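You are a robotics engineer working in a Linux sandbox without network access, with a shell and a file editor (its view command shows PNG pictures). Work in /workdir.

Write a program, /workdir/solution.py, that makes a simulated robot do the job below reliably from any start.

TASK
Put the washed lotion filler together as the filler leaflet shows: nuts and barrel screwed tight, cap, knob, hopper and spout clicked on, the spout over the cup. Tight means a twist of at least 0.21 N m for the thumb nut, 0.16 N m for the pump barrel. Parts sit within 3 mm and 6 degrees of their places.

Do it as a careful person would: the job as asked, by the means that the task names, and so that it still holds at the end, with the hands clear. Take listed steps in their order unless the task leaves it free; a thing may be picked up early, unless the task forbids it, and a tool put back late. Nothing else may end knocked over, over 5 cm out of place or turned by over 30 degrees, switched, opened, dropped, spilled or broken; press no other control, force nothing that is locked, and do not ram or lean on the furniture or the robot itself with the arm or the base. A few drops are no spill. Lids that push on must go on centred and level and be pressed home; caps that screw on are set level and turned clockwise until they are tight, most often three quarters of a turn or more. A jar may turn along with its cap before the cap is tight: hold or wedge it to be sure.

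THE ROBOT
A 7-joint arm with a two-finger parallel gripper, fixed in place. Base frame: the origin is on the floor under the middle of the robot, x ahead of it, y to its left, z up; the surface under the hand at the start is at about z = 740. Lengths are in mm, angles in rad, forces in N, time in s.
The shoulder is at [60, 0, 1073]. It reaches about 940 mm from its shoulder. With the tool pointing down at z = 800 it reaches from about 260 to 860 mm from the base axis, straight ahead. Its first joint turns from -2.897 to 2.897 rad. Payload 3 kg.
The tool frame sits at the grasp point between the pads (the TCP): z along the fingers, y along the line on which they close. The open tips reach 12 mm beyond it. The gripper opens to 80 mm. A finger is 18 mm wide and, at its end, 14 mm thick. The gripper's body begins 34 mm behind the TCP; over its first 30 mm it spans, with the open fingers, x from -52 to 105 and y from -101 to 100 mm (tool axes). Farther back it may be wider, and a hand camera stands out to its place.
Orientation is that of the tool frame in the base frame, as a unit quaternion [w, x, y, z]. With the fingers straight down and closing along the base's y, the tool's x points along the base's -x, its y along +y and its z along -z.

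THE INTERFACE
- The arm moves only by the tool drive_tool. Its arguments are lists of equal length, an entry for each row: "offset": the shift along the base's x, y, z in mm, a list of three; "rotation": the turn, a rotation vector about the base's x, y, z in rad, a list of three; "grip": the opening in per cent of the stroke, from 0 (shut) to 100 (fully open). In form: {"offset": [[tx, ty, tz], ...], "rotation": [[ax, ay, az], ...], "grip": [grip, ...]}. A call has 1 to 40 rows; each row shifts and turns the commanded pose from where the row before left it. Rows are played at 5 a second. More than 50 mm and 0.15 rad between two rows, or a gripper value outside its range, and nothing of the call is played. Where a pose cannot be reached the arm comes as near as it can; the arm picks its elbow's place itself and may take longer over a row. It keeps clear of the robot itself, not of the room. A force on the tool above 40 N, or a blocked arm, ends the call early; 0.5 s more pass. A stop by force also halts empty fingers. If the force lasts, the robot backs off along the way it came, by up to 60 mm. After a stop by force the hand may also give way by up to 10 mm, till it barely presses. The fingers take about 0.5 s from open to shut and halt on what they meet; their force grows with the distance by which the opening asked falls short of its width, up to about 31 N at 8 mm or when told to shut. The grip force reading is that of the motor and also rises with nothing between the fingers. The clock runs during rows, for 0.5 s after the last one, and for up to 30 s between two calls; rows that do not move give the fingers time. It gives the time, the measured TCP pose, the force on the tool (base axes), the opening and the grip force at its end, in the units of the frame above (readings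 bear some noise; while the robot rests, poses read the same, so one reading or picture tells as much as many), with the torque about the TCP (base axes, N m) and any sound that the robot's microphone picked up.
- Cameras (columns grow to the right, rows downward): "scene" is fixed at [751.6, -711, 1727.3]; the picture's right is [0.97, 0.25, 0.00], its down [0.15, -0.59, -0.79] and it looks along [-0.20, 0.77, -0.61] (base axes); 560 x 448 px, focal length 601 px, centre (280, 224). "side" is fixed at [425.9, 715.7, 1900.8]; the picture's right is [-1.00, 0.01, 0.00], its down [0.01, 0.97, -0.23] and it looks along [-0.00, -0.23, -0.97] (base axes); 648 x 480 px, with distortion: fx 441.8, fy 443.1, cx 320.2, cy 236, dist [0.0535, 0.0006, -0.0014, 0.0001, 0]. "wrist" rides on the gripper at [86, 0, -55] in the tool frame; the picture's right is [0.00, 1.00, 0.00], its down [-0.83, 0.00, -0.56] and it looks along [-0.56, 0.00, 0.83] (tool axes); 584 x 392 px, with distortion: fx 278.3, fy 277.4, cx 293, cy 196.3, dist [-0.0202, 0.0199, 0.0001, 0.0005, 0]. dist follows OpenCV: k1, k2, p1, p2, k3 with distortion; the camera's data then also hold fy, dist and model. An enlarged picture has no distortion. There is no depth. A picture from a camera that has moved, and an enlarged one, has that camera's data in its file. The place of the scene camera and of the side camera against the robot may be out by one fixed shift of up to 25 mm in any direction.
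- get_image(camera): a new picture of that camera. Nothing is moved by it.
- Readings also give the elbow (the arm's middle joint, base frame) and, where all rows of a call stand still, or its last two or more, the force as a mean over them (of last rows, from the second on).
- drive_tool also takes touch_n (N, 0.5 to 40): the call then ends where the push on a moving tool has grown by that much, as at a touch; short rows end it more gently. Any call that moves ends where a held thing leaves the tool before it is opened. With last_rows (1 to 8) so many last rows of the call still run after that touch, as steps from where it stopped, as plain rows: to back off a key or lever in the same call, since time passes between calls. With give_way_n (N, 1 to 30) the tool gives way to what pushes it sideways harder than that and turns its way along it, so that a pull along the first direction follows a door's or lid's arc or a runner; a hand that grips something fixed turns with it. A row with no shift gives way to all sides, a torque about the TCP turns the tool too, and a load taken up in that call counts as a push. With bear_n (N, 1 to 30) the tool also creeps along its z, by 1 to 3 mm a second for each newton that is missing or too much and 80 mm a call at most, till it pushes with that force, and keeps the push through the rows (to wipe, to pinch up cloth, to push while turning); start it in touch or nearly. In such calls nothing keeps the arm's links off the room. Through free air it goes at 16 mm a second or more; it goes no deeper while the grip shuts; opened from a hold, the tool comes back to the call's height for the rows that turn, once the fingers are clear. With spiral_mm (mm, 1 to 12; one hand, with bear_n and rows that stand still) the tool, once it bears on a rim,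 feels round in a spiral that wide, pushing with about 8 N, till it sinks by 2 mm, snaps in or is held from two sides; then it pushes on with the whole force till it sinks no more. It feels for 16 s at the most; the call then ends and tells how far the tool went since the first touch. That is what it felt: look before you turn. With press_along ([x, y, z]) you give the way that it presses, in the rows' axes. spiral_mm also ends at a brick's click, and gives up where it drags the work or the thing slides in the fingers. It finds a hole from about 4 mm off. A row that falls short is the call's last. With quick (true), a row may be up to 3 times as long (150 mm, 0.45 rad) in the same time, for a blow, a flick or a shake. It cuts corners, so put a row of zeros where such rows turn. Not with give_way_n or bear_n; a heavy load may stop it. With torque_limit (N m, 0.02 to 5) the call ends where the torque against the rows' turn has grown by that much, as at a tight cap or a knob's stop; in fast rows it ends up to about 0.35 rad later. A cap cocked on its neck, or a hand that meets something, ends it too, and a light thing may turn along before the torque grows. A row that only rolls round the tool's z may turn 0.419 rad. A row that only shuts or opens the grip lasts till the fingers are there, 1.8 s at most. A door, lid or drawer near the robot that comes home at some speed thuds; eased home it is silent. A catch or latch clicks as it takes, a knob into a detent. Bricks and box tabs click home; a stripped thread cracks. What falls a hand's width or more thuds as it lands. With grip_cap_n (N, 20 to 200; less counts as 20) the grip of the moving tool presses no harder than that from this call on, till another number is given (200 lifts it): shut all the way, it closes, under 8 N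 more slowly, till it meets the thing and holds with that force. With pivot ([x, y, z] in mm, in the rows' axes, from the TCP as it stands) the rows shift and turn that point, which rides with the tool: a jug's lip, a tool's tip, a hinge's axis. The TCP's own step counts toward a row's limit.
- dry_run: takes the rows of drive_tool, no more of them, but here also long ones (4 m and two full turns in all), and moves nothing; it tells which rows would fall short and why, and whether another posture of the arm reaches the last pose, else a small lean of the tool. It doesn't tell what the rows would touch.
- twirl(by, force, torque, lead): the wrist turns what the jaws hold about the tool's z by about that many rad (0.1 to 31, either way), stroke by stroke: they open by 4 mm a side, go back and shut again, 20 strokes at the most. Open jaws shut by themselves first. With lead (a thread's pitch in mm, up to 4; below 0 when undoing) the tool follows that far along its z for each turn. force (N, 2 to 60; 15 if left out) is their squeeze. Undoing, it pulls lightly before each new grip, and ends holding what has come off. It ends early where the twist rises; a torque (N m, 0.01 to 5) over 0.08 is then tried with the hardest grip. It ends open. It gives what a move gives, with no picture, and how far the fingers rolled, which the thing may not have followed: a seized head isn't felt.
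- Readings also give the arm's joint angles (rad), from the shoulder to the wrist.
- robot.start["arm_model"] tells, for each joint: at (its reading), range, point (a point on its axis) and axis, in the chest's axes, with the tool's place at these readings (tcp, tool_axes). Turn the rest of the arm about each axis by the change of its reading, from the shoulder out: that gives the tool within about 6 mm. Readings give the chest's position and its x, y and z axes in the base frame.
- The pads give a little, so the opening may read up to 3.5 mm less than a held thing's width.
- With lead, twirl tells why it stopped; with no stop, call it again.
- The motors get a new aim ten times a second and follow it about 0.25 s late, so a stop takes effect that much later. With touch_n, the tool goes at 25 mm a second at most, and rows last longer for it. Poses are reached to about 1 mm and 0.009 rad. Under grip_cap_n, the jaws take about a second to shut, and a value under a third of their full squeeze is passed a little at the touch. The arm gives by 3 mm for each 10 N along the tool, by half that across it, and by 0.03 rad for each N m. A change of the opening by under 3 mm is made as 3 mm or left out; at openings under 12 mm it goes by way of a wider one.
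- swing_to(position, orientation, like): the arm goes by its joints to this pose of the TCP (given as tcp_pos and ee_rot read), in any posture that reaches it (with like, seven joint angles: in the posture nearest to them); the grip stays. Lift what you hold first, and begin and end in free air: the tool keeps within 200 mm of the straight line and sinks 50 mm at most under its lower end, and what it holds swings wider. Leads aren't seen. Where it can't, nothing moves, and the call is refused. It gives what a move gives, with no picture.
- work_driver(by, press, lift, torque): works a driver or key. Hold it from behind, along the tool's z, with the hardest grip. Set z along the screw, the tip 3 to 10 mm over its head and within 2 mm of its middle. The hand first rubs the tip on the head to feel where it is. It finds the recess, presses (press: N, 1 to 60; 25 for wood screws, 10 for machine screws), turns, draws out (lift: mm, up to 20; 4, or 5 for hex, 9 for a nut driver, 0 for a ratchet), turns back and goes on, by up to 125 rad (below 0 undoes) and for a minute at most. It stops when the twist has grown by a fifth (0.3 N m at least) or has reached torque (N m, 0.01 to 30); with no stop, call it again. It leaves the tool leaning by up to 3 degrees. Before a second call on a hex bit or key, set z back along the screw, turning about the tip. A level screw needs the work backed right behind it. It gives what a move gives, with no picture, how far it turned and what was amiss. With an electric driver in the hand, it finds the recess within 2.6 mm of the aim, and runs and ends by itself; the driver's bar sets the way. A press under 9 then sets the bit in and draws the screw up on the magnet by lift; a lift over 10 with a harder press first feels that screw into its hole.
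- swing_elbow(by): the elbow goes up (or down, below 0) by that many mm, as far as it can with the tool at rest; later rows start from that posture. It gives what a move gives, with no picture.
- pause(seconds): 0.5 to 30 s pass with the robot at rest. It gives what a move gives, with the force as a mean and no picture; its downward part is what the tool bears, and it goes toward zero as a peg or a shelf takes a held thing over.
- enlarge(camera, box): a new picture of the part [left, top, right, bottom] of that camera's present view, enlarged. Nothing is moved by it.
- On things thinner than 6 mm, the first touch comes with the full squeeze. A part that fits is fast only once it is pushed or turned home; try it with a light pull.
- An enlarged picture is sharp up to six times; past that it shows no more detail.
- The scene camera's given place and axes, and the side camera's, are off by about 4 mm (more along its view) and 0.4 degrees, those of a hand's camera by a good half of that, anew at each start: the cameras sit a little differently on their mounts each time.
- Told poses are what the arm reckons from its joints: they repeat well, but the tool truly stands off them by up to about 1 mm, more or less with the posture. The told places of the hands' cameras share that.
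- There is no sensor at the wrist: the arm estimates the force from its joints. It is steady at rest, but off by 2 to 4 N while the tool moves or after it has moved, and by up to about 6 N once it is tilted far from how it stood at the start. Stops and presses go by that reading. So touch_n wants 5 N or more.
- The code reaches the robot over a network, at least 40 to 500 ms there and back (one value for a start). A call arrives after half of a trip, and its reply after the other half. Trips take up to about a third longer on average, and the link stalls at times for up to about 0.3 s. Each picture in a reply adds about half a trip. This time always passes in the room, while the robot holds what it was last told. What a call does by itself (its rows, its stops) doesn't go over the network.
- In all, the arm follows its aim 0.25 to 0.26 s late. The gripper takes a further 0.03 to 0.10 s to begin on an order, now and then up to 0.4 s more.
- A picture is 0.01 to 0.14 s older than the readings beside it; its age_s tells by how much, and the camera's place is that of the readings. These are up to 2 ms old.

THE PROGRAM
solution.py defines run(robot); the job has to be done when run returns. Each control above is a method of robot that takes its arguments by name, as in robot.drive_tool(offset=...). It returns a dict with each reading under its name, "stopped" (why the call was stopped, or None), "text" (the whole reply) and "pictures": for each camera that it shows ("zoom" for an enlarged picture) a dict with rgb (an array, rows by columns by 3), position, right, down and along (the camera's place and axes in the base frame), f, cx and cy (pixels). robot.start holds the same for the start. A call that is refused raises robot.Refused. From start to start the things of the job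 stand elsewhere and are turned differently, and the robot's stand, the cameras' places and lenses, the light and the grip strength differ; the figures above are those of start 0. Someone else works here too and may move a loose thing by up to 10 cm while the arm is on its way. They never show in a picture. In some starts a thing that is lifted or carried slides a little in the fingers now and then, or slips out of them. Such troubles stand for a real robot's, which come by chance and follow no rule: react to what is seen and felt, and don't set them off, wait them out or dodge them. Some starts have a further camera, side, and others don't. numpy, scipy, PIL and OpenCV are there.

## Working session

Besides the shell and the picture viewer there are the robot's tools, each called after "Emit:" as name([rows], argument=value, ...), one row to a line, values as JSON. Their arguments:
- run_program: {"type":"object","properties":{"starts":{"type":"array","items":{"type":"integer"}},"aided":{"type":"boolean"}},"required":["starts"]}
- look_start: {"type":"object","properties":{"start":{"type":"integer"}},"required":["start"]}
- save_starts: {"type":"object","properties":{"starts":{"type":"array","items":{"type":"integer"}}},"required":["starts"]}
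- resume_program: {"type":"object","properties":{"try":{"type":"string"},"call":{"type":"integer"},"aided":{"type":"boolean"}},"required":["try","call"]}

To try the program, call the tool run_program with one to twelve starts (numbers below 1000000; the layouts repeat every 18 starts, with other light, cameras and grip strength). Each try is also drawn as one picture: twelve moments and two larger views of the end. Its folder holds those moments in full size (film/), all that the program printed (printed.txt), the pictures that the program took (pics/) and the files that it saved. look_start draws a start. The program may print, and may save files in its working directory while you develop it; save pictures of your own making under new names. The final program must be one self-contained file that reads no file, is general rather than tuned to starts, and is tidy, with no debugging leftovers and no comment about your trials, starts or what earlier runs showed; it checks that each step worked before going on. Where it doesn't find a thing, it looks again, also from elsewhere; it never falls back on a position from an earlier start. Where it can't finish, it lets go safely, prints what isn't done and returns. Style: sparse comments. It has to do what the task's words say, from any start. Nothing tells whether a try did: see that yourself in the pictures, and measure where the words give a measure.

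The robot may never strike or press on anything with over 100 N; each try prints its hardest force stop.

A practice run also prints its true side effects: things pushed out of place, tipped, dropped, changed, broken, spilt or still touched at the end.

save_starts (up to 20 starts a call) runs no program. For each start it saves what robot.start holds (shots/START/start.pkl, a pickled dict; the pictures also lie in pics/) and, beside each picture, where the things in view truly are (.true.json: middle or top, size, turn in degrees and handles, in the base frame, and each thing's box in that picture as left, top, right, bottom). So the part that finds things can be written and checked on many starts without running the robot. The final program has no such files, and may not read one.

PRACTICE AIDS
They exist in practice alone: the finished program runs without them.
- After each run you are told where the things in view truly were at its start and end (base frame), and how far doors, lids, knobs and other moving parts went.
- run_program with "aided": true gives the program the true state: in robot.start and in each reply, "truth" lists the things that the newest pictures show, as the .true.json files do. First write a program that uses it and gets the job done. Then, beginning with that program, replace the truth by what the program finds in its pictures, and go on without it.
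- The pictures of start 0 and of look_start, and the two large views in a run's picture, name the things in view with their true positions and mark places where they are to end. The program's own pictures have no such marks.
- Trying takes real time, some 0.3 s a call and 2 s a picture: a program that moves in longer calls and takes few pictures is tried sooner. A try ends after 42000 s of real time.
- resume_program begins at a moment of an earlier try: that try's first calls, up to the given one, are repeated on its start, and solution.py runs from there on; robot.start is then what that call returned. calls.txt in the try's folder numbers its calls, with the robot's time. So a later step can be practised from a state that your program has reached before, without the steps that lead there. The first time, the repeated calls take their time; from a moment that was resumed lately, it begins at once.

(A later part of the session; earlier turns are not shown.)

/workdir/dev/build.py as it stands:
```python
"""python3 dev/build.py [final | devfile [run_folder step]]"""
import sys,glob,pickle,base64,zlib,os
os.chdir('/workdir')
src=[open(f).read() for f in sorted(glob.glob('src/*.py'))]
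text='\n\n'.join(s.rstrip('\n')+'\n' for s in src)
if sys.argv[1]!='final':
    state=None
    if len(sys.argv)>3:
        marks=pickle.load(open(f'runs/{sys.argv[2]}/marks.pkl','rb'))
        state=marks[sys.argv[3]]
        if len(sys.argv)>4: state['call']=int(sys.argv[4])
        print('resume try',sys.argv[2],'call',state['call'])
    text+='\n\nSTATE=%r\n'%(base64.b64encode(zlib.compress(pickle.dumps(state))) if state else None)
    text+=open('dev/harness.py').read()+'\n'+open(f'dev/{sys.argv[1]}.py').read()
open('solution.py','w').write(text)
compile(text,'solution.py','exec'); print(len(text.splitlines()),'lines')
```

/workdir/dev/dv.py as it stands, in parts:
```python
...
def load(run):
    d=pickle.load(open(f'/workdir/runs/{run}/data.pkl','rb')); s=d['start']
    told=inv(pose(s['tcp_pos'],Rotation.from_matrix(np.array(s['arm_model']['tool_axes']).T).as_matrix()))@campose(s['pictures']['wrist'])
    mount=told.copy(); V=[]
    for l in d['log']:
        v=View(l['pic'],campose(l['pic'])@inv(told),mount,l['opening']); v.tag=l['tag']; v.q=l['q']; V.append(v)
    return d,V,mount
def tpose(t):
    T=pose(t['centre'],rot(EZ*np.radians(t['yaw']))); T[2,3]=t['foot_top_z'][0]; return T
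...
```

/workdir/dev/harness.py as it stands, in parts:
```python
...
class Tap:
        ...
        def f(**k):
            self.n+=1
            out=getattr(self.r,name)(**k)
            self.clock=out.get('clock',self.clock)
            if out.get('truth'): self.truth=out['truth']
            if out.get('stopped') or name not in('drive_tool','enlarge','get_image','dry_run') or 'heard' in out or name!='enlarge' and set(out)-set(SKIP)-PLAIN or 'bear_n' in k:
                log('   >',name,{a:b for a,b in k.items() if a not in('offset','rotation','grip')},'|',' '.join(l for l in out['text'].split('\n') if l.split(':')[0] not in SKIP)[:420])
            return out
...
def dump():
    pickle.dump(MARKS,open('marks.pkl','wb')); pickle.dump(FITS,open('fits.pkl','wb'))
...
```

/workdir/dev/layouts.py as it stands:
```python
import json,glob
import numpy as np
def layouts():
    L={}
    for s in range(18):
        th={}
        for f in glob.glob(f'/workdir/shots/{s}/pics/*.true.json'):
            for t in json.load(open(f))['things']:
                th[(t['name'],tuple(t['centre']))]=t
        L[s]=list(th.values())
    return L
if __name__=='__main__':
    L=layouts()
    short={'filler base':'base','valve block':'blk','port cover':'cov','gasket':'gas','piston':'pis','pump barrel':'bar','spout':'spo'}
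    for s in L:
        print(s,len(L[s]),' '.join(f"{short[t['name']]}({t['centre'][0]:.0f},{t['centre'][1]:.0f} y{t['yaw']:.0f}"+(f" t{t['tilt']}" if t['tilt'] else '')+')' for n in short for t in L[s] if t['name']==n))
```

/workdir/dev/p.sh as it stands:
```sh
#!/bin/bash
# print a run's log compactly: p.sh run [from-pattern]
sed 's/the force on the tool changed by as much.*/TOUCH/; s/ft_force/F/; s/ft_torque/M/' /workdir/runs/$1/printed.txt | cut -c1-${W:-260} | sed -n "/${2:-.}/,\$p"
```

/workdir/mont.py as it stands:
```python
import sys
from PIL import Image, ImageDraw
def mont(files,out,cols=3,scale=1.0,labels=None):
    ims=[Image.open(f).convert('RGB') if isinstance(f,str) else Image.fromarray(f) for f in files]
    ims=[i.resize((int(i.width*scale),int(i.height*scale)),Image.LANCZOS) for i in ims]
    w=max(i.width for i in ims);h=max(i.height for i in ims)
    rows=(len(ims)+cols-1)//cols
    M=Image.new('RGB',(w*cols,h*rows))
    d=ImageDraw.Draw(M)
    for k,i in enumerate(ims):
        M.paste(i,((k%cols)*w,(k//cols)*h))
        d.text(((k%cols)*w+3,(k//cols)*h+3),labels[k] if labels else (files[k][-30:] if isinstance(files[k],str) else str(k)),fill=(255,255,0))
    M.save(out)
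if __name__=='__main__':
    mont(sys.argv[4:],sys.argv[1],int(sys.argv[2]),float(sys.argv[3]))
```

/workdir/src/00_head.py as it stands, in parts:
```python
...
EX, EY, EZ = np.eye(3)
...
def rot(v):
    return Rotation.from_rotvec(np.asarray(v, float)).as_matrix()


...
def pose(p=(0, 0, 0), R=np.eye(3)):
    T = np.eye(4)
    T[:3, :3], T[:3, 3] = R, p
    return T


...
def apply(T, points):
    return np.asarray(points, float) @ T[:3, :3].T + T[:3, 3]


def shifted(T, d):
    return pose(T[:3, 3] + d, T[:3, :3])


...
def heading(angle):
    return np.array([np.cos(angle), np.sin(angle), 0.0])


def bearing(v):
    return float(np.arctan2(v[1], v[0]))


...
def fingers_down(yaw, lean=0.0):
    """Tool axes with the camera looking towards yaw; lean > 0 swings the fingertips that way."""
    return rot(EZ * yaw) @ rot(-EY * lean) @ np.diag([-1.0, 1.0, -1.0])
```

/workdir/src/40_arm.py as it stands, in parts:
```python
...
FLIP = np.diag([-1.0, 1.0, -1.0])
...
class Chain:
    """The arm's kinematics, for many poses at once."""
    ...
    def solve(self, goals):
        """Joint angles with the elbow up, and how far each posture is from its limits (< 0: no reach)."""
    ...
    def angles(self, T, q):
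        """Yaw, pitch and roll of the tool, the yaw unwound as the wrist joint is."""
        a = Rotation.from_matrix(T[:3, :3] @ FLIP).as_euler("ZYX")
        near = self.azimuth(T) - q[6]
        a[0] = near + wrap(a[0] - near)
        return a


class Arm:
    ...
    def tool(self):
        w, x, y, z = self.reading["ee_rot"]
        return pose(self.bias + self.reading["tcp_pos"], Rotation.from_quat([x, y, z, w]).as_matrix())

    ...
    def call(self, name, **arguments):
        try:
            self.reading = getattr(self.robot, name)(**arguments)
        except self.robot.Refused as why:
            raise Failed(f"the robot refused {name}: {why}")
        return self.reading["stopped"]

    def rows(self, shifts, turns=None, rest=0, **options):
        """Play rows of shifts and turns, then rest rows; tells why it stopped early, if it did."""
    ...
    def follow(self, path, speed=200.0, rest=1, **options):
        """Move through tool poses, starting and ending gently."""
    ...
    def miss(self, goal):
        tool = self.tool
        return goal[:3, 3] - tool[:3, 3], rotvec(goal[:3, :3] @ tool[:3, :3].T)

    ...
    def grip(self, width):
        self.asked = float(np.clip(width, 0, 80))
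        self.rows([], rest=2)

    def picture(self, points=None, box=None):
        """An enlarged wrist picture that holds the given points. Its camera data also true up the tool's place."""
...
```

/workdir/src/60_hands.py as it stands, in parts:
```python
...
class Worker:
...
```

Emit:
resume_program(try="019_start0", call=248, aided=true)

```text
start 0: the program crashed; ended at 785 s after 118 calls; force stops 1, the hardest at 88 N; side effects: none; picture: runs/021_start0/film.png
truly, at the start (base frame, mm): filler base middle [361.0, 452.0, 777.0], turned -46.0 degrees; valve block middle [213.0, 739.0, 759.0], turned -45.0 degrees; check valve middle [-35.0, 633.0, 759.0], turned 179.0 degrees; check valve middle [46.0, 601.0, 759.0], turned 134.0 degrees; gasket middle [103.0, 629.0, 755.0], turned -45.0 degrees; port cover middle [158.0, 684.0, 766.0], turned -45.0 degrees; piston middle [576.0, 221.0, 812.0], turned -45.0 degrees; dose collar middle [602.0, 112.0, 753.0], turned -135.0 degrees; drip cup middle [415.0, 220.0, 756.0], turned -117.0 degrees; hopper lid middle [501.0, 309.0, 760.0], turned -5.0 degrees; thumb nut middle [74.0, 553.0, 753.0], turned -45.0 degrees; thumb nut middle [213.0, 385.0, 748.0], turned -146.0 degrees; pump barrel middle [647.0, 292.0, 792.0], turned -45.0 degrees; barrel cap middle [498.0, 143.0, 754.0], turned -45.0 degrees; plunger knob middle [534.0, 97.0, 758.0], turned 118.0 degrees; spout middle [657.0, 210.0, 754.0], turned 82.0 degrees
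truly, at the end (base frame, mm): filler base middle [476.0, 321.0, 777.0], turned -110.0 degrees; valve block middle [514.0, 307.0, 765.0], turned -110.0 degrees; check valve middle [495.0, 256.0, 777.0], turned 25.0 degrees; gasket middle [513.0, 307.0, 781.0], turned -110.0 degrees; port cover middle [513.0, 309.0, 796.0], turned -110.0 degrees; piston middle [510.0, 307.0, 873.0], turned -70.0 degrees; dose collar middle [508.0, 306.0, 911.0], turned -155.0 degrees; drip cup middle [424.0, 281.0, 762.0], turned 160.0 degrees; hopper lid middle [571.0, 194.0, 760.0], turned -1.0 degrees; thumb nut middle [480.0, 214.0, 801.0], turned -175.0 degrees; thumb nut middle [213.0, 385.0, 748.0], turned -146.0 degrees; pump barrel middle [513.0, 309.0, 841.0], turned -79.0 degrees; barrel cap middle [511.0, 307.0, 892.0], turned -65.0 degrees; plunger knob middle [507.0, 305.0, 940.0], turned 124.0 degrees; spout middle [721.0, 108.0, 754.0], turned 119.0 degrees; hopper middle [532.0, 360.0, 848.0], turned -64.0 degrees
long as the tool got
[350 764s] at 794.4475052987596
[352 766s]   press z -0.1 [ 0.22 -0.45  1.93] 57.6 
[353 767s]   press z -0.1 [-0.14  0.11  4.43] 57.6 
[354 768s]   press z -0.1 [ 0.72 -0.34  6.48] 57.6 
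[355 770s]   press z -0.1 [ 0.15 -0.12  8.6 ] 57.6 
[356 771s]   press z -0.2 [ 0.99  0.09 10.81] 57.6 
[357 772s]   press z -0.3 [ 1.15 -0.65 14.45] 57.6 
[358 773s]    > drive_tool {} | ft_force: [0.7, 2.7, 15.1] mean force: [0.68, 2.91, 15.07] ft_torque: [-0.18, 0.13, -0.3] opening: 57.6 heard: snap
[358 773s]   press z -1.5 [ 1.44  3.   14.98] 57.6 snap
[359 775s]   press z -1.5 [ 1.62  1.44 17.77] 57.4 
[360 776s]   press z -1.5 [ 1.18  0.7  19.97] 57.4 
[361 777s]   press z -1.6 [-1.53 -1.22 22.59] 57.6 
[362 779s] unloaded [ 1.31 -0.45  2.3 ] [ 0.1 -0.1 -0.1]
[362 779s] at 792.9461349630276
[365 782s]   fit hopper [350.37 519.12 793.16] z[ -0.1    0.05 100.  ] yaw-0.6 moved [0.29 0.18 0.21] score 0.90 seen 0.64
[365 782s]    truth hopper [350.0, 519.0, 848.0] [793.0, 903.0] yaw -1.0 tilt 0 
[365 782s] == mark lid
[365 782s] merit 0.9984187572024077
[366 785s]    > drive_tool {} | ft_force: [0.3, -1.3, 0.4] ft_torque: [0.24, -0.08, -0.19] opening: 30.4 heard: pop stops so far: 1, the hardest at 88 N stopped in row 11: the force on the tool passed its limit at 88 N (the readings are from after the stop); the commanded pose is now the measured one
[366 785s] travel [501. 309. 848.] top 954 room 20.3 miss [71.37  1.87] q [ 1.37  0.27 -0.76  2.24  0.28  0.71 -1.09] [ 0.61  0.34 -0.    2.26 -0.    0.54 -0.87]
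Traceback (most recent call last):
  File "solution.py", line 1034, in run
    pick(w,'lid'); put(w,on('hopper',0,0,103),8,'hopper',over=-1,look=15); w.lower(3,6,step=1); log('at',(arm.tool@w.grip)[2,3]); press(w,step=1.2,most=15); log('at',(arm.tool@w.grip)[2,3]); drop(w,None,60,10)
    ~~~~^^^^^^^^^
  File "solution.py", line 953, in pick
    w.travel(backed(sc.places[name]@x,75),(name,))
    ~~~~~~~~^^^^^^^^^^^^^^^^^^^^^^^^^^^^^^^^^^^^^^
  File "solution.py", line 832, in travel
    raise Failed(f"the arm stopped on its way: {stopped}")
<run_path>.Failed: the arm stopped on its way: stopped in row 11: the force on the tool passed its limit at 88 N (the readings are from after the stop); the commanded pose is now the measured one
```

```bash
cd /workdir; W=170 dev/p.sh 021_start0 | grep -v "trim\|grasp off\|opening .*\[" | head -120
```

```text
[248 0s] merit 0.9976719281607045
[249 626s] travel [602. 112. 838.] top 894 room 25.0 miss [1.18 0.16] q [ 0.96  0.54 -0.74  2.18  0.62  0.64  0.3 ] [ 0.2   0.4  -0.    2.21 -0.    0.54  0.73]
[250 626s]   fit collar [600.37 111.75 745.07] z[  0.   0. 100.] yaw-135.0 moved [-1.63 -0.25  0.07] score 0.98 seen 1.00
[252 627s]   fit collar [600.35 111.84 745.12] z[  0.   0. 100.] yaw-135.0 moved [-0.02  0.09  0.05] score 0.97 seen 1.00
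[255 632s] lowered 28.199879704485287 [-0.3 -1.   1.2]
[258 637s] lifted 22.6 [ 0.12 -0.71 -1.64] [0.15, -0.07, -0.15]
[259 637s]   in hand collar [ 0.18 -0.15 -0.13] [ 0.11 -0.38 -0.  ] score 0.95 seen 0.69
[259 637s]    truth collar [601.0, 112.0, 788.0] [780.0, 796.0] yaw -135.0 tilt 0 
[259 637s] merit 0.3356455025299177
[260 642s] travel [388.65 480.34 972.49] top 972 room 15.9 miss [1.28 0.96] q [ 1.54  0.26 -0.59  2.06  0.18  0.88  0.06] [ 0.97  0.21 -0.    2.06 -0.    0.88  0.2 ]
[261 642s]   fit piston [388.72 479.76 805.1 ] z[ -0.31   0.03 100.  ] yaw-0.9 moved [0.83 0.03 0.01] score 0.88 seen 0.29
[262 642s]   in hand collar [ 0.02  0.01 -0.02] [-0.    0.06  0.  ] score 0.97 seen 0.69
[265 648s]    > drive_tool {'touch_n': 7} | F: [-0.7, -2.6, 1.2] M: [0.4, -0.11, -0.14] opening: 22.6 stopped in row 11: TOUCH
[266 650s] lowered 49.799999999999955 of 51 off [0.23 0.46 0.15] [-0.65 -2.55  0.91] [0.39, -0.11, -0.14]
[267 651s] unloaded [-0.61 -2.51  0.81] [0. 0. 0.]
[270 654s]   fit collar [388.23 479.93 894.45] z[ -0.24  -0.09 100.  ] yaw-60.3 moved [-0.23 -0.21  0.31] score 0.97 seen 0.64
[270 654s]    truth collar [389.0, 481.0, 902.0] [894.0, 910.0] yaw -61.0 tilt 0 
[270 654s] == mark knob
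[270 654s] merit 0.9974196198439426
[271 657s] travel [534.  97. 841.] top 902 room 25.0 miss [0.62 0.79] q [ 1.01  0.35 -0.75  2.43  0.5   0.5  -0.39] [ 0.2   0.24 -0.    2.45 -0.    0.44 -0.03]
[272 657s]   fit knob [533.46  96.77 745.03] z[  0.   0. 100.] yaw118.0 moved [-0.54 -0.23  0.03] score 0.92 seen 1.00
[274 659s]   fit knob [533.48  96.79 744.8 ] z[  0.   0. 100.] yaw118.0 moved [ 0.02  0.02 -0.23] score 0.85 seen 1.00
[278 666s] lowered 27.79752142037979 [-0.6  0.   1.2]
[281 672s] lifted 30.8 [ 0.76 -1.53 -1.26] [0.29, -0.02, -0.2]
[282 672s]   in hand knob [-0.23 -0.13  0.65] [ 0.08  1.92 -0.  ] score 0.86 seen 0.71
[282 672s]    truth knob [534.0, 97.0, 793.0] [780.0, 807.0] yaw 118.0 tilt 0 
[282 672s] merit 0.996828949256574
[283 676s] travel [388.16 479.23 978.22] top 978 room 15.9 miss [0.41 0.4 ] q [ 1.58  0.24 -0.63  2.07  0.19  0.87 -0.72] [ 0.97  0.19  0.    2.07  0.01  0.86 -0.59]
[284 676s]   fit piston [388.77 479.69 805.1 ] z[ -0.31   0.03 100.  ] yaw-0.9 moved [ 0.05 -0.06 -0.  ] score 0.90 seen 0.28
[285 676s]   in hand knob [-0.28  0.02  0.23] [-0.02 -0.21  0.  ] score 0.84 seen 0.71
[290 684s]    > drive_tool {'touch_n': 7} | F: [0.3, -0.3, 1.3] M: [0.09, -0.1, -0.08] opening: 30.8 stopped in row 5: TOUCH
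[291 685s] lowered 19.399999999999977 of 25 off [-0.09  0.24  5.86] [ 0.31 -0.35  0.42] [0.1, -0.11, -0.08]
[292 687s]    > drive_tool {'touch_n': 6} | F: [0.2, -0.7, 0.4] M: [0.15, -0.17, -0.12] opening: 30.8 stopped in row 3: TOUCH
[292 687s] at 925.9567539971865
[294 689s]   press z -0.1 [0.18 0.03 2.05] 30.8 
[295 691s]   press z -0.2 [ 0.15 -0.27  4.08] 30.8 
[296 692s]   press z -0.1 [ 0.27 -0.25  5.94] 30.8 
[297 693s]   press z -0.2 [-0.1   0.02 10.25] 30.8 
[298 694s]   press z -0.3 [-0.22  0.14 12.21] 30.8 
[299 696s]   press z -0.4 [-0.35  0.29 14.01] 30.8 
[300 697s]   press z -0.5 [ 0.13  0.1  15.84] 30.8 
[301 698s]    > drive_tool {} | F: [0.6, -0.5, 17.0] mean force: [0.69, -0.43, 16.75] M: [-0.22, 0.06, -0.1] opening: 30.8 heard: snap
[301 698s]   press z -1.3 [ 0.5   0.14 16.55] 30.8 snap
[302 700s]   press z -1.3 [ 0.75  1.45 17.21] 30.8 
[303 701s]   press z -1.4 [-0.73  0.73 21.7 ] 30.8 
[304 702s]   press z -1.4 [-0.8   0.93 23.48] 30.8 
[305 704s] unloaded [-0.88  0.8   0.36] [-0.2  0.3 -0.1]
[305 704s] at 924.7576220463347
[308 706s]   fit knob [388.49 478.97 925.76] z[ -0.19  -0.07 100.  ] yaw-165.6 moved [ 0.09 -0.02  1.01] score 0.92 seen 1.00
[308 706s]    truth knob [389.0, 479.0, 939.0] [926.0, 953.0] yaw -166.0 tilt 0 
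[308 706s] == mark cup
[308 706s] merit 0.9964439924760596
[309 710s] travel [415. 220. 839.] top 915 room 25.0 miss [0.72 1.01] q [ 1.34  0.16 -0.73  2.67  0.29  0.37 -1.03] [ 0.55  0.12 -0.    2.67 -0.    0.36 -0.81]
[310 710s]   fit cup [414.45 219.46 744.98] z[  0.   0. 100.] yaw-117.0 moved [-0.55 -0.54 -0.02] score 0.96 seen 1.00
[312 711s]   fit cup [414.43 219.43 745.14] z[  0.   0. 100.] yaw-117.0 moved [-0.02 -0.02  0.16] score 0.94 seen 1.00
[314 715s] lowered 28.300478580039073 [ 0.  -0.3  1.4]
[317 720s] lifted 49.6 [-0.38 -1.17 -1.39] [0.08, -0.15, -0.27]
[318 720s]   in hand cup [ 0.07 -0.15 -0.27] [-0.39  0.02  0.  ] score 0.85 seen 0.86
[318 720s]    truth cup [415.0, 220.0, 791.0] [780.0, 802.0] yaw -117.0 tilt 0 
[318 720s] merit 0.8866472105927304
[319 723s] travel [373.56 387.2  802.09] top 800 room 15.6 miss [1.07 0.52] q [ 1.51  0.46 -0.55  2.37  0.56  0.44 -0.55] [ 0.89  0.38 -0.    2.39 -0.01  0.37 -0.14]
[320 723s]   fit base [359.67 451.68 740.05] z[  0.   0. 100.] yaw-45.5 moved [-0.57  0.64  0.04] score 0.84 seen 0.37
[321 723s]   in hand cup [ 0.08  0.01 -0.04] [-0.09  0.03 -0.  ] score 0.85 seen 0.85
[324 728s]    > drive_tool {'touch_n': 7} | F: [0.1, -1.2, 2.3] M: [0.15, -0.04, -0.16] opening: 49.6 stopped in row 3: TOUCH
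[325 729s] lowered 10.599999999999909 of 12 off [ 0.24 -0.01  0.15] [ 0.28 -1.15  1.67] [0.16, -0.03, -0.17]
[326 730s] unloaded [ 0.37 -1.19  1.62] [0. 0. 0.]
[329 733s]   fit cup [373.86 387.51 751.29] z[  0.19   0.2  100.  ] yaw-134.9 moved [ 0.39 -0.39  0.09] score 0.90 seen 1.00
[329 733s]    truth cup [374.0, 388.0, 762.0] [751.0, 773.0] yaw -135.0 tilt 0 
[329 733s] == mark hopper
[329 733s] merit 0.9982359298852388
[330 736s] travel [580.24 358.18 922.  ] top 922 room 21.6 miss [0.57 1.09] q [ 1.27  0.55 -0.73  1.88  0.46  0.89 -0.75] [ 0.6   0.42 -0.    1.89 -0.    0.83 -0.44]
[331 736s]   fit hopper [581.16 356.37 745.01] z[  0.   0. 100.] yaw-45.0 moved [ 0.92 -1.81  0.01] score 0.94 seen 1.00
[333 738s]   fit hopper [581.17 356.35 745.22] z[  0.   0. 100.] yaw-45.0 moved [ 0.01 -0.02  0.21] score 0.91 seen 1.00
[336 743s] lowered 28.900834807994144 [ 0.3 -0.4  1.6]
[339 748s] lifted 57.6 [ 0.77 -0.63 -2.31] [0.09, 0.15, -0.18]
[340 748s]   in hand hopper [-0.23 -0.16  0.04] [-0.32 -0.11 -0.  ] score 0.91 seen 1.00
[340 748s]    truth hopper [582.0, 357.0, 835.0] [780.0, 890.0] yaw -45.0 tilt 0 
[340 748s] merit 0.4595730855299255
[341 753s] travel [349.6  518.79 922.52] top 1073 room 18.3 miss [1.12 0.47] q [ 1.62  0.38 -0.58  2.04  0.29  0.8  -0.95] [ 1.06  0.32 -0.    2.04 -0.01  0.77 -0.75]
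[342 753s]   fit cover [388.59 479.43 782.88] z[ -0.23   0.2  100.  ] yaw-45.7 moved [ 0.27 -0.02  0.  ] score 0.87 seen 0.17
[343 753s]   in hand hopper [-0.02  0.01  0.02] [ 0.02  0.08 -0.  ] score 0.77 seen 1.00
[349 762s] lowered 15.5 of 17 off [-0.1   0.18  1.23] [-1.   -0.15  1.45] [0.07, -0.13, -0.13]
[350 764s]    > drive_tool {'touch_n': 6} | F: [-0.9, -0.3, 0.9] M: [0.05, -0.15, -0.17] opening: 57.6 stopped in row 3: TOUCH
[350 764s] at 794.4475052987596
[352 766s]   press z -0.1 [ 0.22 -0.45  1.93] 57.6 
[353 767s]   press z -0.1 [-0.14  0.11  4.43] 57.6 
[354 768s]   press z -0.1 [ 0.72 -0.34  6.48] 57.6 
[355 770s]   press z -0.1 [ 0.15 -0.12  8.6 ] 57.6 
[356 771s]   press z -0.2 [ 0.99  0.09 10.81] 57.6 
[357 772s]   press z -0.3 [ 1.15 -0.65 14.45] 57.6 
[358 773s]    > drive_tool {} | F: [0.7, 2.7, 15.1] mean force: [0.68, 2.91, 15.07] M: [-0.18, 0.13, -0.3] opening: 57.6 heard: snap
[358 773s]   press z -1.5 [ 1.44  3.   14.98] 57.6 snap
[359 775s]   press z -1.5 [ 1.62  1.44 17.77] 57.4 
[360 776s]   press z -1.5 [ 1.18  0.7  19.97] 57.4 
[361 777s]   press z -1.6 [-1.53 -1.22 22.59] 57.6 
[362 779s] unloaded [ 1.31 -0.45  2.3 ] [ 0.1 -0.1 -0.1]
[362 779s] at 792.9461349630276
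[365 782s]   fit hopper [350.37 519.12 793.16] z[ -0.1    0.05 100.  ] yaw-0.6 moved [0.29 0.18 0.21] score 0.90 seen 0.64
[365 782s]    truth hopper [350.0, 519.0, 848.0] [793.0, 903.0] yaw -1.0 tilt 0 
[365 782s] == mark lid
[365 782s] merit 0.9984187572024077
[366 785s]    > drive_tool {} | F: [0.3, -1.3, 0.4] M: [0.24, -0.08, -0.19] opening: 30.4 heard: pop stops so far: 1, the hardest at 88 N stopped in row 11: the force on 
[366 785s] travel [501. 309. 848.] top 954 room 20.3 miss [71.37  1.87] q [ 1.37  0.27 -0.76  2.24  0.28  0.71 -1.09] [ 0.61  0.34 -0.    2.26 -0.    0.54 -0.87]
Traceback (most recent call last):
  File "solution.py", line 1034, in run
    pick(w,'lid'); put(w,on('hopper',0,0,103),8,'hopper',over=-1,look=15); w.lower(3,6,step=1); log('at',(arm.tool@w.grip)[2,3]); press(w,step=1.2,most=15); log('at',(arm
    ~~~~^^^^^^^^^
  File "solution.py", line 953, in pick
    w.travel(backed(sc.places[name]@x,75),(name,))
    ~~~~~~~~^^^^^^^^^^^^^^^^^^^^^^^^^^^^^^^^^^^^^^
  File "solution.py", line 832, in travel
    raise Failed(f"the arm stopped on its way: {stopped}")
<run_path>.Failed: the arm stopped on its way: stopped in row 11: the force on the tool passed its limit at 88 N (the readings are from after the stop); the commanded pos
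```

```bash
cd /workdir
cat > /tmp/t.py <<'E'
exec(open('/workdir/dev/dv.py').read())
sys.path.insert(0,'/workdir/dev')
from layouts import layouts
L=layouts()
for s in L:
    g=lambda n:[t for t in L[s] if t['name']==n]
    B=tpose(g('filler base')[0]); Pi=tpose(g('piston')[0]); H=apply(Pi,[-94,100,0]); bar=g('pump barrel')[0]
    out=[]
    for x in (-100,0,100):
        p=apply(B,[x,40,0]); out.append('r%3.0f hop%4.0f pis%4.0f'%(np.linalg.norm(p[:2]-[60,0]),np.linalg.norm((p-H)[:2])-29,np.linalg.norm((p-Pi[:3,3])[:2])-5))
    print(s,'yaw%5.0f'%(g('filler base')[0]['yaw']),' | '.join(out), 'bar r%.0f'%np.linalg.norm(np.array(bar['centre'][:2])-[60,0]))
for s in range(18):
    d=pickle.load(open(f'/workdir/shots/{s}/start.pkl','rb')); print(s,d['chest position'],np.round(d['arm_model']['point'][0]),list(d['pictures']),end='; ')
E
python3 /tmp/t.py
```

```text
0 yaw  -46 r610 hop 295 pis 413 | r582 hop 197 pis 314 | r571 hop 102 pis 215 bar r656
1 yaw -162 r655 hop  84 pis 213 | r577 hop 163 pis 245 | r506 hop 256 pis 307 bar r636
2 yaw  -47 r547 hop 302 pis 385 | r519 hop 220 pis 287 | r509 hop 157 pis 191 bar r697
3 yaw  -43 r648 hop 282 pis 398 | r628 hop 183 pis 300 | r625 hop  87 pis 203 bar r695
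4 yaw  -53 r642 hop 283 pis 408 | r605 hop 186 pis 308 | r583 hop  93 pis 209 bar r625
5 yaw  -95 r613 hop 287 pis 405 | r569 hop 191 pis 305 | r541 hop 101 pis 205 bar r631
6 yaw   37 r389 hop 284 pis 310 | r488 hop 269 pis 338 | r587 hop 286 pis 389 bar r588
7 yaw  -52 r679 hop 304 pis 421 | r639 hop 207 pis 322 | r612 hop 116 pis 222 bar r669
8 yaw   65 r438 hop 303 pis 337 | r538 hop 265 pis 339 | r638 hop 258 pis 369 bar r666
9 yaw -135 r674 hop 107 pis 221 | r575 hop 169 pis 223 | r476 hop 253 pis 265 bar r728
10 yaw  -51 r642 hop 305 pis 418 | r600 hop 208 pis 319 | r573 hop 114 pis 219 bar r610
11 yaw  -92 r618 hop 287 pis 412 | r588 hop 188 pis 313 | r574 hop  90 pis 216 bar r635
12 yaw  -44 r585 hop 319 pis 422 | r551 hop 225 pis 322 | r533 hop 136 pis 222 bar r611
13 yaw  133 r590 hop 109 pis 201 | r610 hop 196 pis 301 | r645 hop 291 pis 400 bar r635
14 yaw  -46 r627 hop 286 pis 408 | r594 hop 188 pis 309 | r576 hop  93 pis 211 bar r654
15 yaw -178 r514 hop 160 pis 280 | r414 hop 200 pis 273 | r314 hop 269 pis 300 bar r615
16 yaw  -55 r651 hop 271 pis 398 | r605 hop 174 pis 298 | r573 hop  85 pis 198 bar r618
17 yaw -132 r666 hop 146 pis 273 | r569 hop 180 pis 258 | r472 hop 248 pis 280 bar r668
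0 [-0.0, -0.0, 1072.9] [60.  0.  0.] ['scene', 'wrist', 'side']; 1 [0.0, 0.0, 1072.9] [60.  0.  0.] ['scene', 'wrist', 'side']; 2 [-0.1, -0.1, 1073.0] [60.  0.  0.] ['scene', 'wrist', 'side']; 3 [-0.1, 0.0, 1073.0] [60.  0.  0.] ['scene', 'wrist', 'side']; 4 [-0.0, 0.0, 1073.2] [60.  0.  0.] ['scene', 'wrist', 'side']; 5 [-0.1, -0.3, 1072.9] [60.  0.  0.] ['scene', 'wrist', 'side']; 6 [0.1, -0.1, 1073.0] [60.  0.  0.] ['scene', 'wrist', 'side']; 7 [-0.2, -0.1, 1073.0] [60.  0.  0.] ['scene', 'wrist', 'side']; 8 [0.1, 0.0, 1073.1] [60.  0.  0.] ['scene', 'wrist', 'side']; 9 [0.0, -0.0, 1073.0] [60.  0.  0.] ['scene', 'wrist', 'side']; 10 [-0.2, -0.1, 1072.8] [60.  0.  0.] ['scene', 'wrist', 'side']; 11 [-0.1, 0.0, 1073.0] [60.  0.  0.] ['scene', 'wrist', 'side']; 12 [0.1, 0.0, 1072.9] [60.  0.  0.] ['scene', 'wrist', 'side']; 13 [0.0, 0.2, 1073.1] [60.  0.  0.] ['scene', 'wrist', 'side']; 14 [-0.1, -0.1, 1072.9] [60.  0.  0.] ['scene', 'wrist', 'side']; 15 [-0.0, -0.1, 1072.8] [60.  0.  0.] ['scene', 'wrist', 'side']; 16 [0.1, 0.0, 1072.9] [60.  0.  0.] ['scene', 'wrist', 'side']; 17 [-0.1, -0.1, 1073.0] [60.  0.  0.] ['scene', 'wrist', 'side']; 
```

```bash
cd /workdir; cat dev/collect.py; cat > /tmp/t.py <<'E'
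exec(open('/workdir/dev/dv.py').read())
d,V,m=load('006_start12')
print([(v.tag,v.rgb.shape,round(v.f)) for v in V])
mont([v.rgb for v in V[:6]],'/tmp/f.png',2,0.8)
E
python3 /tmp/t.py
```

```text
import pickle,json
from scipy.spatial.transform import Rotation as Rot
def q2R(q): return Rot.from_quat([q[1],q[2],q[3],q[0]]).as_matrix()
def run(robot):
    S=dict(last=robot.start,g=100); LOG=[]
    def cur(): return pose(S['last']['tcp_pos'],q2R(S['last']['ee_rot']))
    def go(T,g=None):
        if g is not None: S['g']=g
        C=cur(); d=T[:3,3]-C[:3,3]; w=rotvec(T[:3,:3]@C[:3,:3].T)
        n=max(2,int(np.ceil(np.linalg.norm(d)/45)),int(np.ceil(np.linalg.norm(w)/0.14)))
        S['last']=robot.drive_tool(offset=[list(d/n)]*n+[[0,0,0]]*2,rotation=[list(w/n)]*n+[[0,0,0]]*2,grip=[S['g']]*(n+2))
    def shot(tag,box):
        z=robot.enlarge(camera='wrist',box=[int(b) for b in box])['pictures']['zoom']
        LOG.append(dict(tag=tag,pic=z,tool=cur(),opening=S['last']['opening'],q=S['last']['joint angles']))
    def aim(tag,P,half):
        C=cur()@pose([85.5,0,-54.5],np.array([[0,1,0],[-.827,0,-.562],[-.562,0,.827]]).T)
        v=apply(inv(C),P); u=v[:2]/v[2]*278+[293,196]; h=max(33,half*278/v[2])
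        shot(tag,[max(0,u[0]-h*1.49),max(0,u[1]-h),min(584,u[0]+h*1.49),min(392,u[1]+h)])
    truth=list(robot.start['truth'])
    go(shifted(cur(),[0,0,1060-cur()[2,3]]))
    for az in (-28,-4,20,44,68,92):
        a=np.radians(az); go(pose(heading(a)*530+[0,0,1060],fingers_down(a,-0.35))); shot('survey',[40,0,544,338])
    names={}
    for t in truth: names.setdefault(t['name'],[]).append(t)
    items=[(n,np.array(t['centre'],float),max(t['size'])) for n in names for t in names[n]]
    pis=names['piston'][0]; yw=np.radians(pis['yaw'])
    items.append(('hopper',np.array(pis['centre'])+heading(yw)*-95+heading(yw+np.pi/2)*98-[0,0,20],140))
    items.sort(key=lambda i:-bearing(i[1]))
    flip=1
    for n,P,size in items:
        a=bearing(P); tall=np.linalg.norm(P[:2]-pis['centre'][:2])<260
        z=915 if tall else 860
        if size>200: z=930
        for dy in ((-1.2,0,1.2) if n!='filler base' else (-1.9,-1.0,0,1.0,1.9))[::flip]:
            R=fingers_down(a+dy); d=(z+54.5-P[2])/0.827
            cam=P-R@np.array([-.562,0,.827])*d
            T=pose(cam-R@np.array([85.5,0,-54.5]),R)
            if cur()[2,3]<z-5: go(shifted(cur(),[0,0,z-cur()[2,3]]))
            go(shifted(T,[0,0,max(0,cur()[2,3]-z)])) if cur()[2,3]>z+5 else None
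            go(T); aim(n,P,size*0.55+6)
            if n=='filler base' and dy==0:
                for g in (100,50,0):
                    go(cur(),g); shot('fingers',[120,200,466,392] if g==100 else [200,240,386,365] if g else [235,265,351,343])
                go(cur(),100)
        flip=-flip
    pickle.dump(dict(log=LOG,truth=truth,start={k:v for k,v in robot.start.items()}),open('data.pkl','wb'))
[('survey', (391, 584, 3), 320), ('survey', (391, 584, 3), 320), ('survey', (391, 584, 3), 320), ('survey', (391, 584, 3), 320), ('survey', (391, 584, 3), 320), ('survey', (391, 584, 3), 320), ('check valve', (391, 584, 3), 1640), ('check valve', (391, 584, 3), 1645), ('check valve', (391, 584, 3), 1643), ('check valve', (391, 584, 3), 1640), ('check valve', (391, 584, 3), 1645), ('check valve', (391, 584, 3), 1643), ('thumb nut', (391, 584, 3), 1640), ('thumb nut', (391, 584, 3), 1645), ('thumb nut', (391, 584, 3), 1645), ('gasket', (391, 584, 3), 408), ('gasket', (391, 584, 3), 406), ('gasket', (391, 584, 3), 408), ('thumb nut', (391, 584, 3), 1643), ('thumb nut', (391, 584, 3), 1645), ('thumb nut', (391, 584, 3), 1643), ('port cover', (391, 584, 3), 388), ('port cover', (391, 584, 3), 389), ('port cover', (391, 584, 3), 389), ('valve block', (391, 584, 3), 400), ('valve block', (391, 584, 3), 399), ('valve block', (391, 584, 3), 400), ('filler base', (391, 584, 3), 340), ('filler base', (391, 584, 3), 339), ('filler base', (391, 584, 3), 341), ('fingers', (391, 584, 3), 467), ('fingers', (391, 584, 3), 863), ('fingers', (391, 584, 3), 1381), ('filler base', (391, 584, 3), 342), ('filler base', (391, 584, 3), 340), ('hopper', (391, 584, 3), 504), ('hopper', (391, 584, 3), 500), ('hopper', (391, 584, 3), 502), ('hopper lid', (391, 584, 3), 1288), ('hopper lid', (391, 584,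 3), 1288), ('hopper lid', (391, 584, 3), 1276), ('pump barrel', (391, 584, 3), 826), ('pump barrel', (391, 584, 3), 833), ('pump barrel', (391, 584, 3), 833), ('drip cup', (391, 584, 3), 1445), ('drip cup', (391, 584, 3), 1447), ('drip cup', (391, 584, 3), 1462), ('piston', (391, 584, 3), 460), ('piston', (391, 584, 3), 462), ('piston', (391, 584, 3), 462), ('barrel cap', (391, 584, 3), 1640), ('barrel cap', (391, 584, 3), 1645), ('barrel cap', (391, 584, 3), 1640), ('spout', (391, 584, 3), 790), ('spout', (391, 584, 3), 790), ('spout', (391, 584, 3), 790), ('plunger knob', (391, 584, 3), 1645), ('plunger knob', (391, 584, 3), 1643), ('plunger knob', (391, 584, 3), 1643), ('dose collar', (391, 584, 3), 1642), ('dose collar', (391, 584, 3), 1640), ('dose collar', (391, 584, 3), 1643)]
```

View /tmp/f.png

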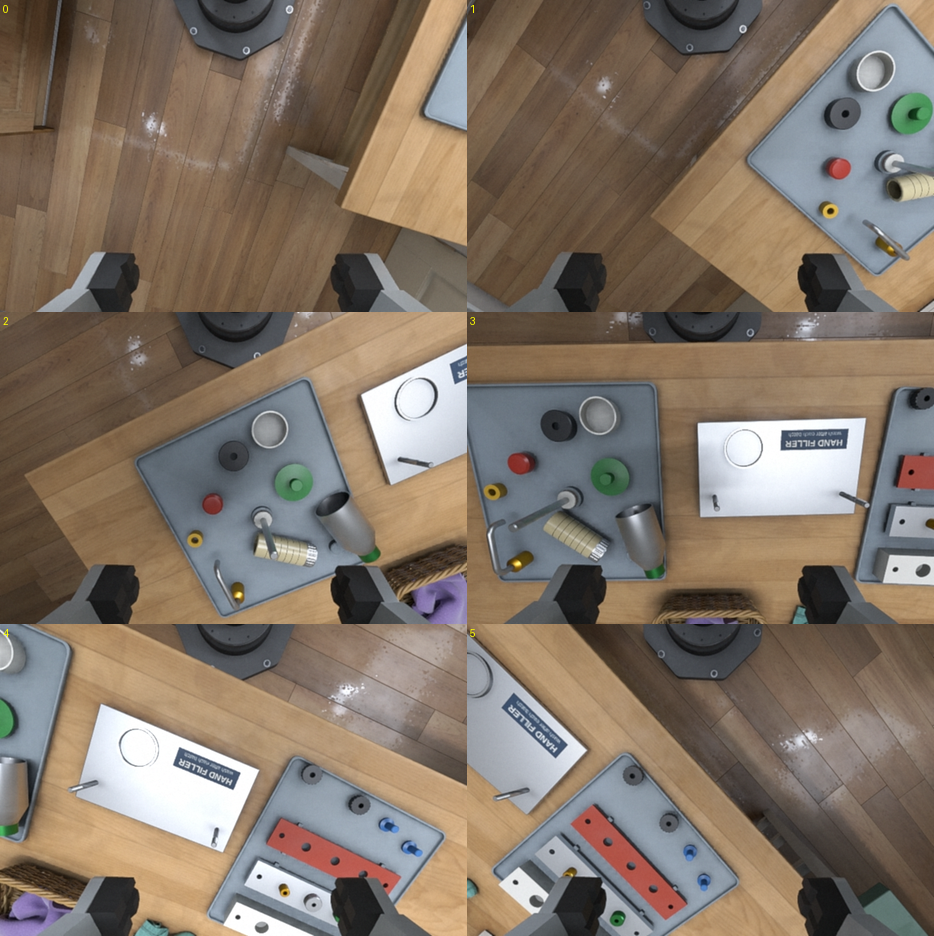

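```bash
cd /workdir; cat > /tmp/t.py <<'E'
exec(open('/workdir/dev/dv.py').read())
sys.path.insert(0,'/workdir/dev')
from layouts import layouts
L=layouts()
P=np.array([t['centre'] for s in L for t in L[s]]); az=np.degrees(np.arctan2(P[:,1],P[:,0])); r=np.linalg.norm(P[:,:2],axis=1)
print('az',az.min(),az.max(),'r',r.min(),r.max())
for a in range(-50,110,15):
    m=(az>=a)&(az<a+15)
    if m.any(): print(a,m.sum(),r[m].min().round(),r[m].max().round())
for s in range(18):
    d=pickle.load(open(f'/workdir/shots/{s}/start.pkl','rb')); print(s,d['tcp_pos'],end='; ')
print()
ch=Chain(d)
for yaw in (0,1.57,-1.57):
  for lean in (-0.35,-0.5,-0.6):
    for rr in (560,620):
        T=np.array([pose(heading(a)*rr+[0,0,1060],fingers_down(a+yaw,lean)) for a in np.radians([-40,20,90])])
        q,reach=ch.solve(T); print(yaw,lean,rr,reach,q[1])
E
python3 /tmp/t.py
```

```text
az -42.436229788535 96.05804146832999 r 432.1400236034612 884.0526002450307
-50 2 522.0 560.0
-35 15 432.0 723.0
-20 12 456.0 692.0
-5 6 453.0 584.0
10 64 472.0 783.0
25 62 456.0 867.0
40 24 502.0 802.0
55 14 440.0 724.0
70 57 470.0 884.0
85 32 547.0 769.0
0 [512.9, 224.4, 990.9]; 1 [517.4, 208.2, 1053.7]; 2 [428.5, 227.4, 1044.6]; 3 [255.5, 386.1, 997.0]; 4 [462.2, 39.5, 1010.7]; 5 [479.4, 71.8, 1055.1]; 6 [429.9, 132.3, 1071.2]; 7 [398.0, 277.5, 1082.2]; 8 [483.6, 85.1, 1083.4]; 9 [396.5, 152.9, 1098.6]; 10 [524.9, 174.8, 1038.2]; 11 [434.2, -35.5, 1090.9]; 12 [193.8, 353.1, 1016.8]; 13 [498.0, 0.8, 1086.9]; 14 [44.5, 473.5, 1054.7]; 15 [415.5, 126.2, 1037.8]; 16 [504.7, 10.4, 994.3]; 17 [73.9, 532.7, 1081.0]; 
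0 -0.35 560 [1.15 1.1  1.14] [0.38 0.09 0.   1.93 0.01 1.46 0.03]
0 -0.35 620 [1.08 1.13 0.83] [0.38 0.28 0.   1.68 0.01 1.53 0.03]
0 -0.5 560 [1.2  1.24 0.98] [0.38 0.2  0.   1.8  0.02 1.65 0.03]
0 -0.5 620 [0.91 0.97 0.6 ] [0.38 0.39 0.   1.52 0.01 1.73 0.03]
0 -0.6 560 [1.11 1.16 0.86] [0.38 0.27 0.   1.71 0.02 1.77 0.03]
0 -0.6 620 [0.79 0.85 0.41] [0.38 0.47 0.   1.4  0.02 1.87 0.03]
1.57 -0.35 560 [0.84 0.83 1.06] [ 0.5  -0.09  0.    2.21 -0.39  1.11 -1.23]
1.57 -0.35 620 [1.05 1.04 1.08] [ 0.5   0.09 -0.01  2.   -0.38  1.14 -1.26]
1.57 -0.5 560 [0.84 0.85 1.02] [ 0.55 -0.06  0.    2.19 -0.53  1.18 -1.12]
1.57 -0.5 620 [1.06 1.06 1.03] [ 0.55  0.11 -0.02  1.98 -0.53  1.2  -1.16]
1.57 -0.6 560 [0.85 0.86 0.99] [ 0.58 -0.04 -0.    2.17 -0.62  1.23 -1.06]
1.57 -0.6 620 [1.06 1.07 1.  ] [ 0.58  0.13 -0.02  1.97 -0.62  1.25 -1.1 ]
-1.57 -0.35 560 [0.87 0.78 0.7 ] [ 0.29 -0.1  -0.    2.23  0.4   1.07  1.3 ]
-1.57 -0.35 620 [0.84 0.76 0.67] [0.28 0.07 0.01 2.02 0.39 1.1  1.32]
-1.57 -0.5 560 [0.9  0.82 0.81] [ 0.24 -0.08 -0.    2.22  0.55  1.13  1.18]
-1.57 -0.5 620 [0.93 0.87 0.78] [0.23 0.09 0.02 2.01 0.55 1.16 1.21]
-1.57 -0.6 560 [0.92 0.83 0.89] [ 0.2  -0.06 -0.    2.21  0.65  1.18  1.11]
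-1.57 -0.6 620 [0.99 0.93 0.84] [0.19 0.11 0.02 2.   0.64 1.2  1.14]
```

```bash
cd /workdir; cat > dev/c2.py <<'E'
def run(robot):
    global TAP
    TAP=Tap(robot); w=Worker(TAP); arm=w.arm; tags={}
    truth={}
    def note():
        for t in TAP.truth or []: truth[(t['name'],tuple(t['centre']))]=t
    def shot(tag,**k): v=arm.picture(**k); tags.setdefault(tag,[]).append(v.call); note()
    def glide(goal):
        ch=arm.chain; a=ch.angles(arm.aim,arm.joints); b=ch.angles(goal,ch.solve(goal[None])[0][0]); p,q=arm.aim[:3,3],goal[:3,3]
        ra,rb=np.linalg.norm(p[:2]),np.linalg.norm(q[:2]); path=[]
        for t in np.linspace(0,1,12)[1:]:
            path.append(pose(heading(bearing(p)+t*(bearing(q)-bearing(p)))*(ra+t*(rb-ra))+EZ*(p[2]+t*(q[2]-p[2])),Rotation.from_euler('ZYX',a+t*(b-a)).as_matrix()@FLIP))
        arm.follow(path,rest=2)
    note()
    arm.follow([shifted(arm.tool,EZ*(1100-arm.tool[2,3]))])
    for az in np.radians(np.linspace(-45,100,12)):
        glide(pose(heading(az)*640+EZ*1100,fingers_down(az+np.pi/2,-0.6))); shot('survey',box=[102,68,482,323])
    T=lambda n:[t for t in truth.values() if t['name']==n]
    def over(tag,P,half,z,yaw,lean):
        R=fingers_down(yaw,lean); look=R@arm.mount[:3,2]; off=R@arm.mount[:3,3]
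        cam=P-look*(z+off[2]-P[2])/-look[2]; G=pose(cam-off,R)
        if arm.tool[2,3]<z-5: arm.follow([shifted(arm.aim,EZ*(z-arm.tool[2,3]))])
        glide(shifted(G,EZ*max(0,arm.aim[2,3]-z))); arm.follow([G],rest=2)
        shot(tag,points=P+half*np.vstack([np.eye(3),-np.eye(3)])*[1,1,0.2])
    B=np.array(T('filler base')[0]['centre'])*[1,1,0]+EZ*750
    for dy in (1.6,0,-1.6):
        over('base',B,150,930,bearing(B)+dy,0); shot('pads',box=[120,200,466,392])
    q=arm.joints; t=arm.tool; like=arm.chain.solve(t[None])[0][0]; x,y,z,ww=Rotation.from_matrix(t[:3,:3]).as_quat()
    arm.call('swing_to',position=list(arm.reading['tcp_pos']),orientation=[ww,x,y,z],like=like.tolist()); print(q,arm.joints,like,arm.miss(t)[0]); arm.aim=arm.tool
    arm.grip(30); arm.rows([],rest=2); shot('pads',box=[200,240,386,365])
    pi=T('piston')[0]; H=apply(pose(pi['centre'],rot(EZ*np.radians(pi['yaw']))),[-94,100,-50])
    for tag,P in (('spout',T('spout')[0]['centre']),('barrel',T('pump barrel')[0]['centre']),('hopper',H)):
        P=np.array(P,float); over(tag,P,85,960,bearing(P)+1.57,-0.45)
    pickle.dump(dict(tags=tags,truth=list(truth.values()),start={k:v for k,v in TAP.start.items()},told=arm.told),open('data.pkl','wb'))
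E
python3 dev/build.py c2
```

```text
979 lines
```

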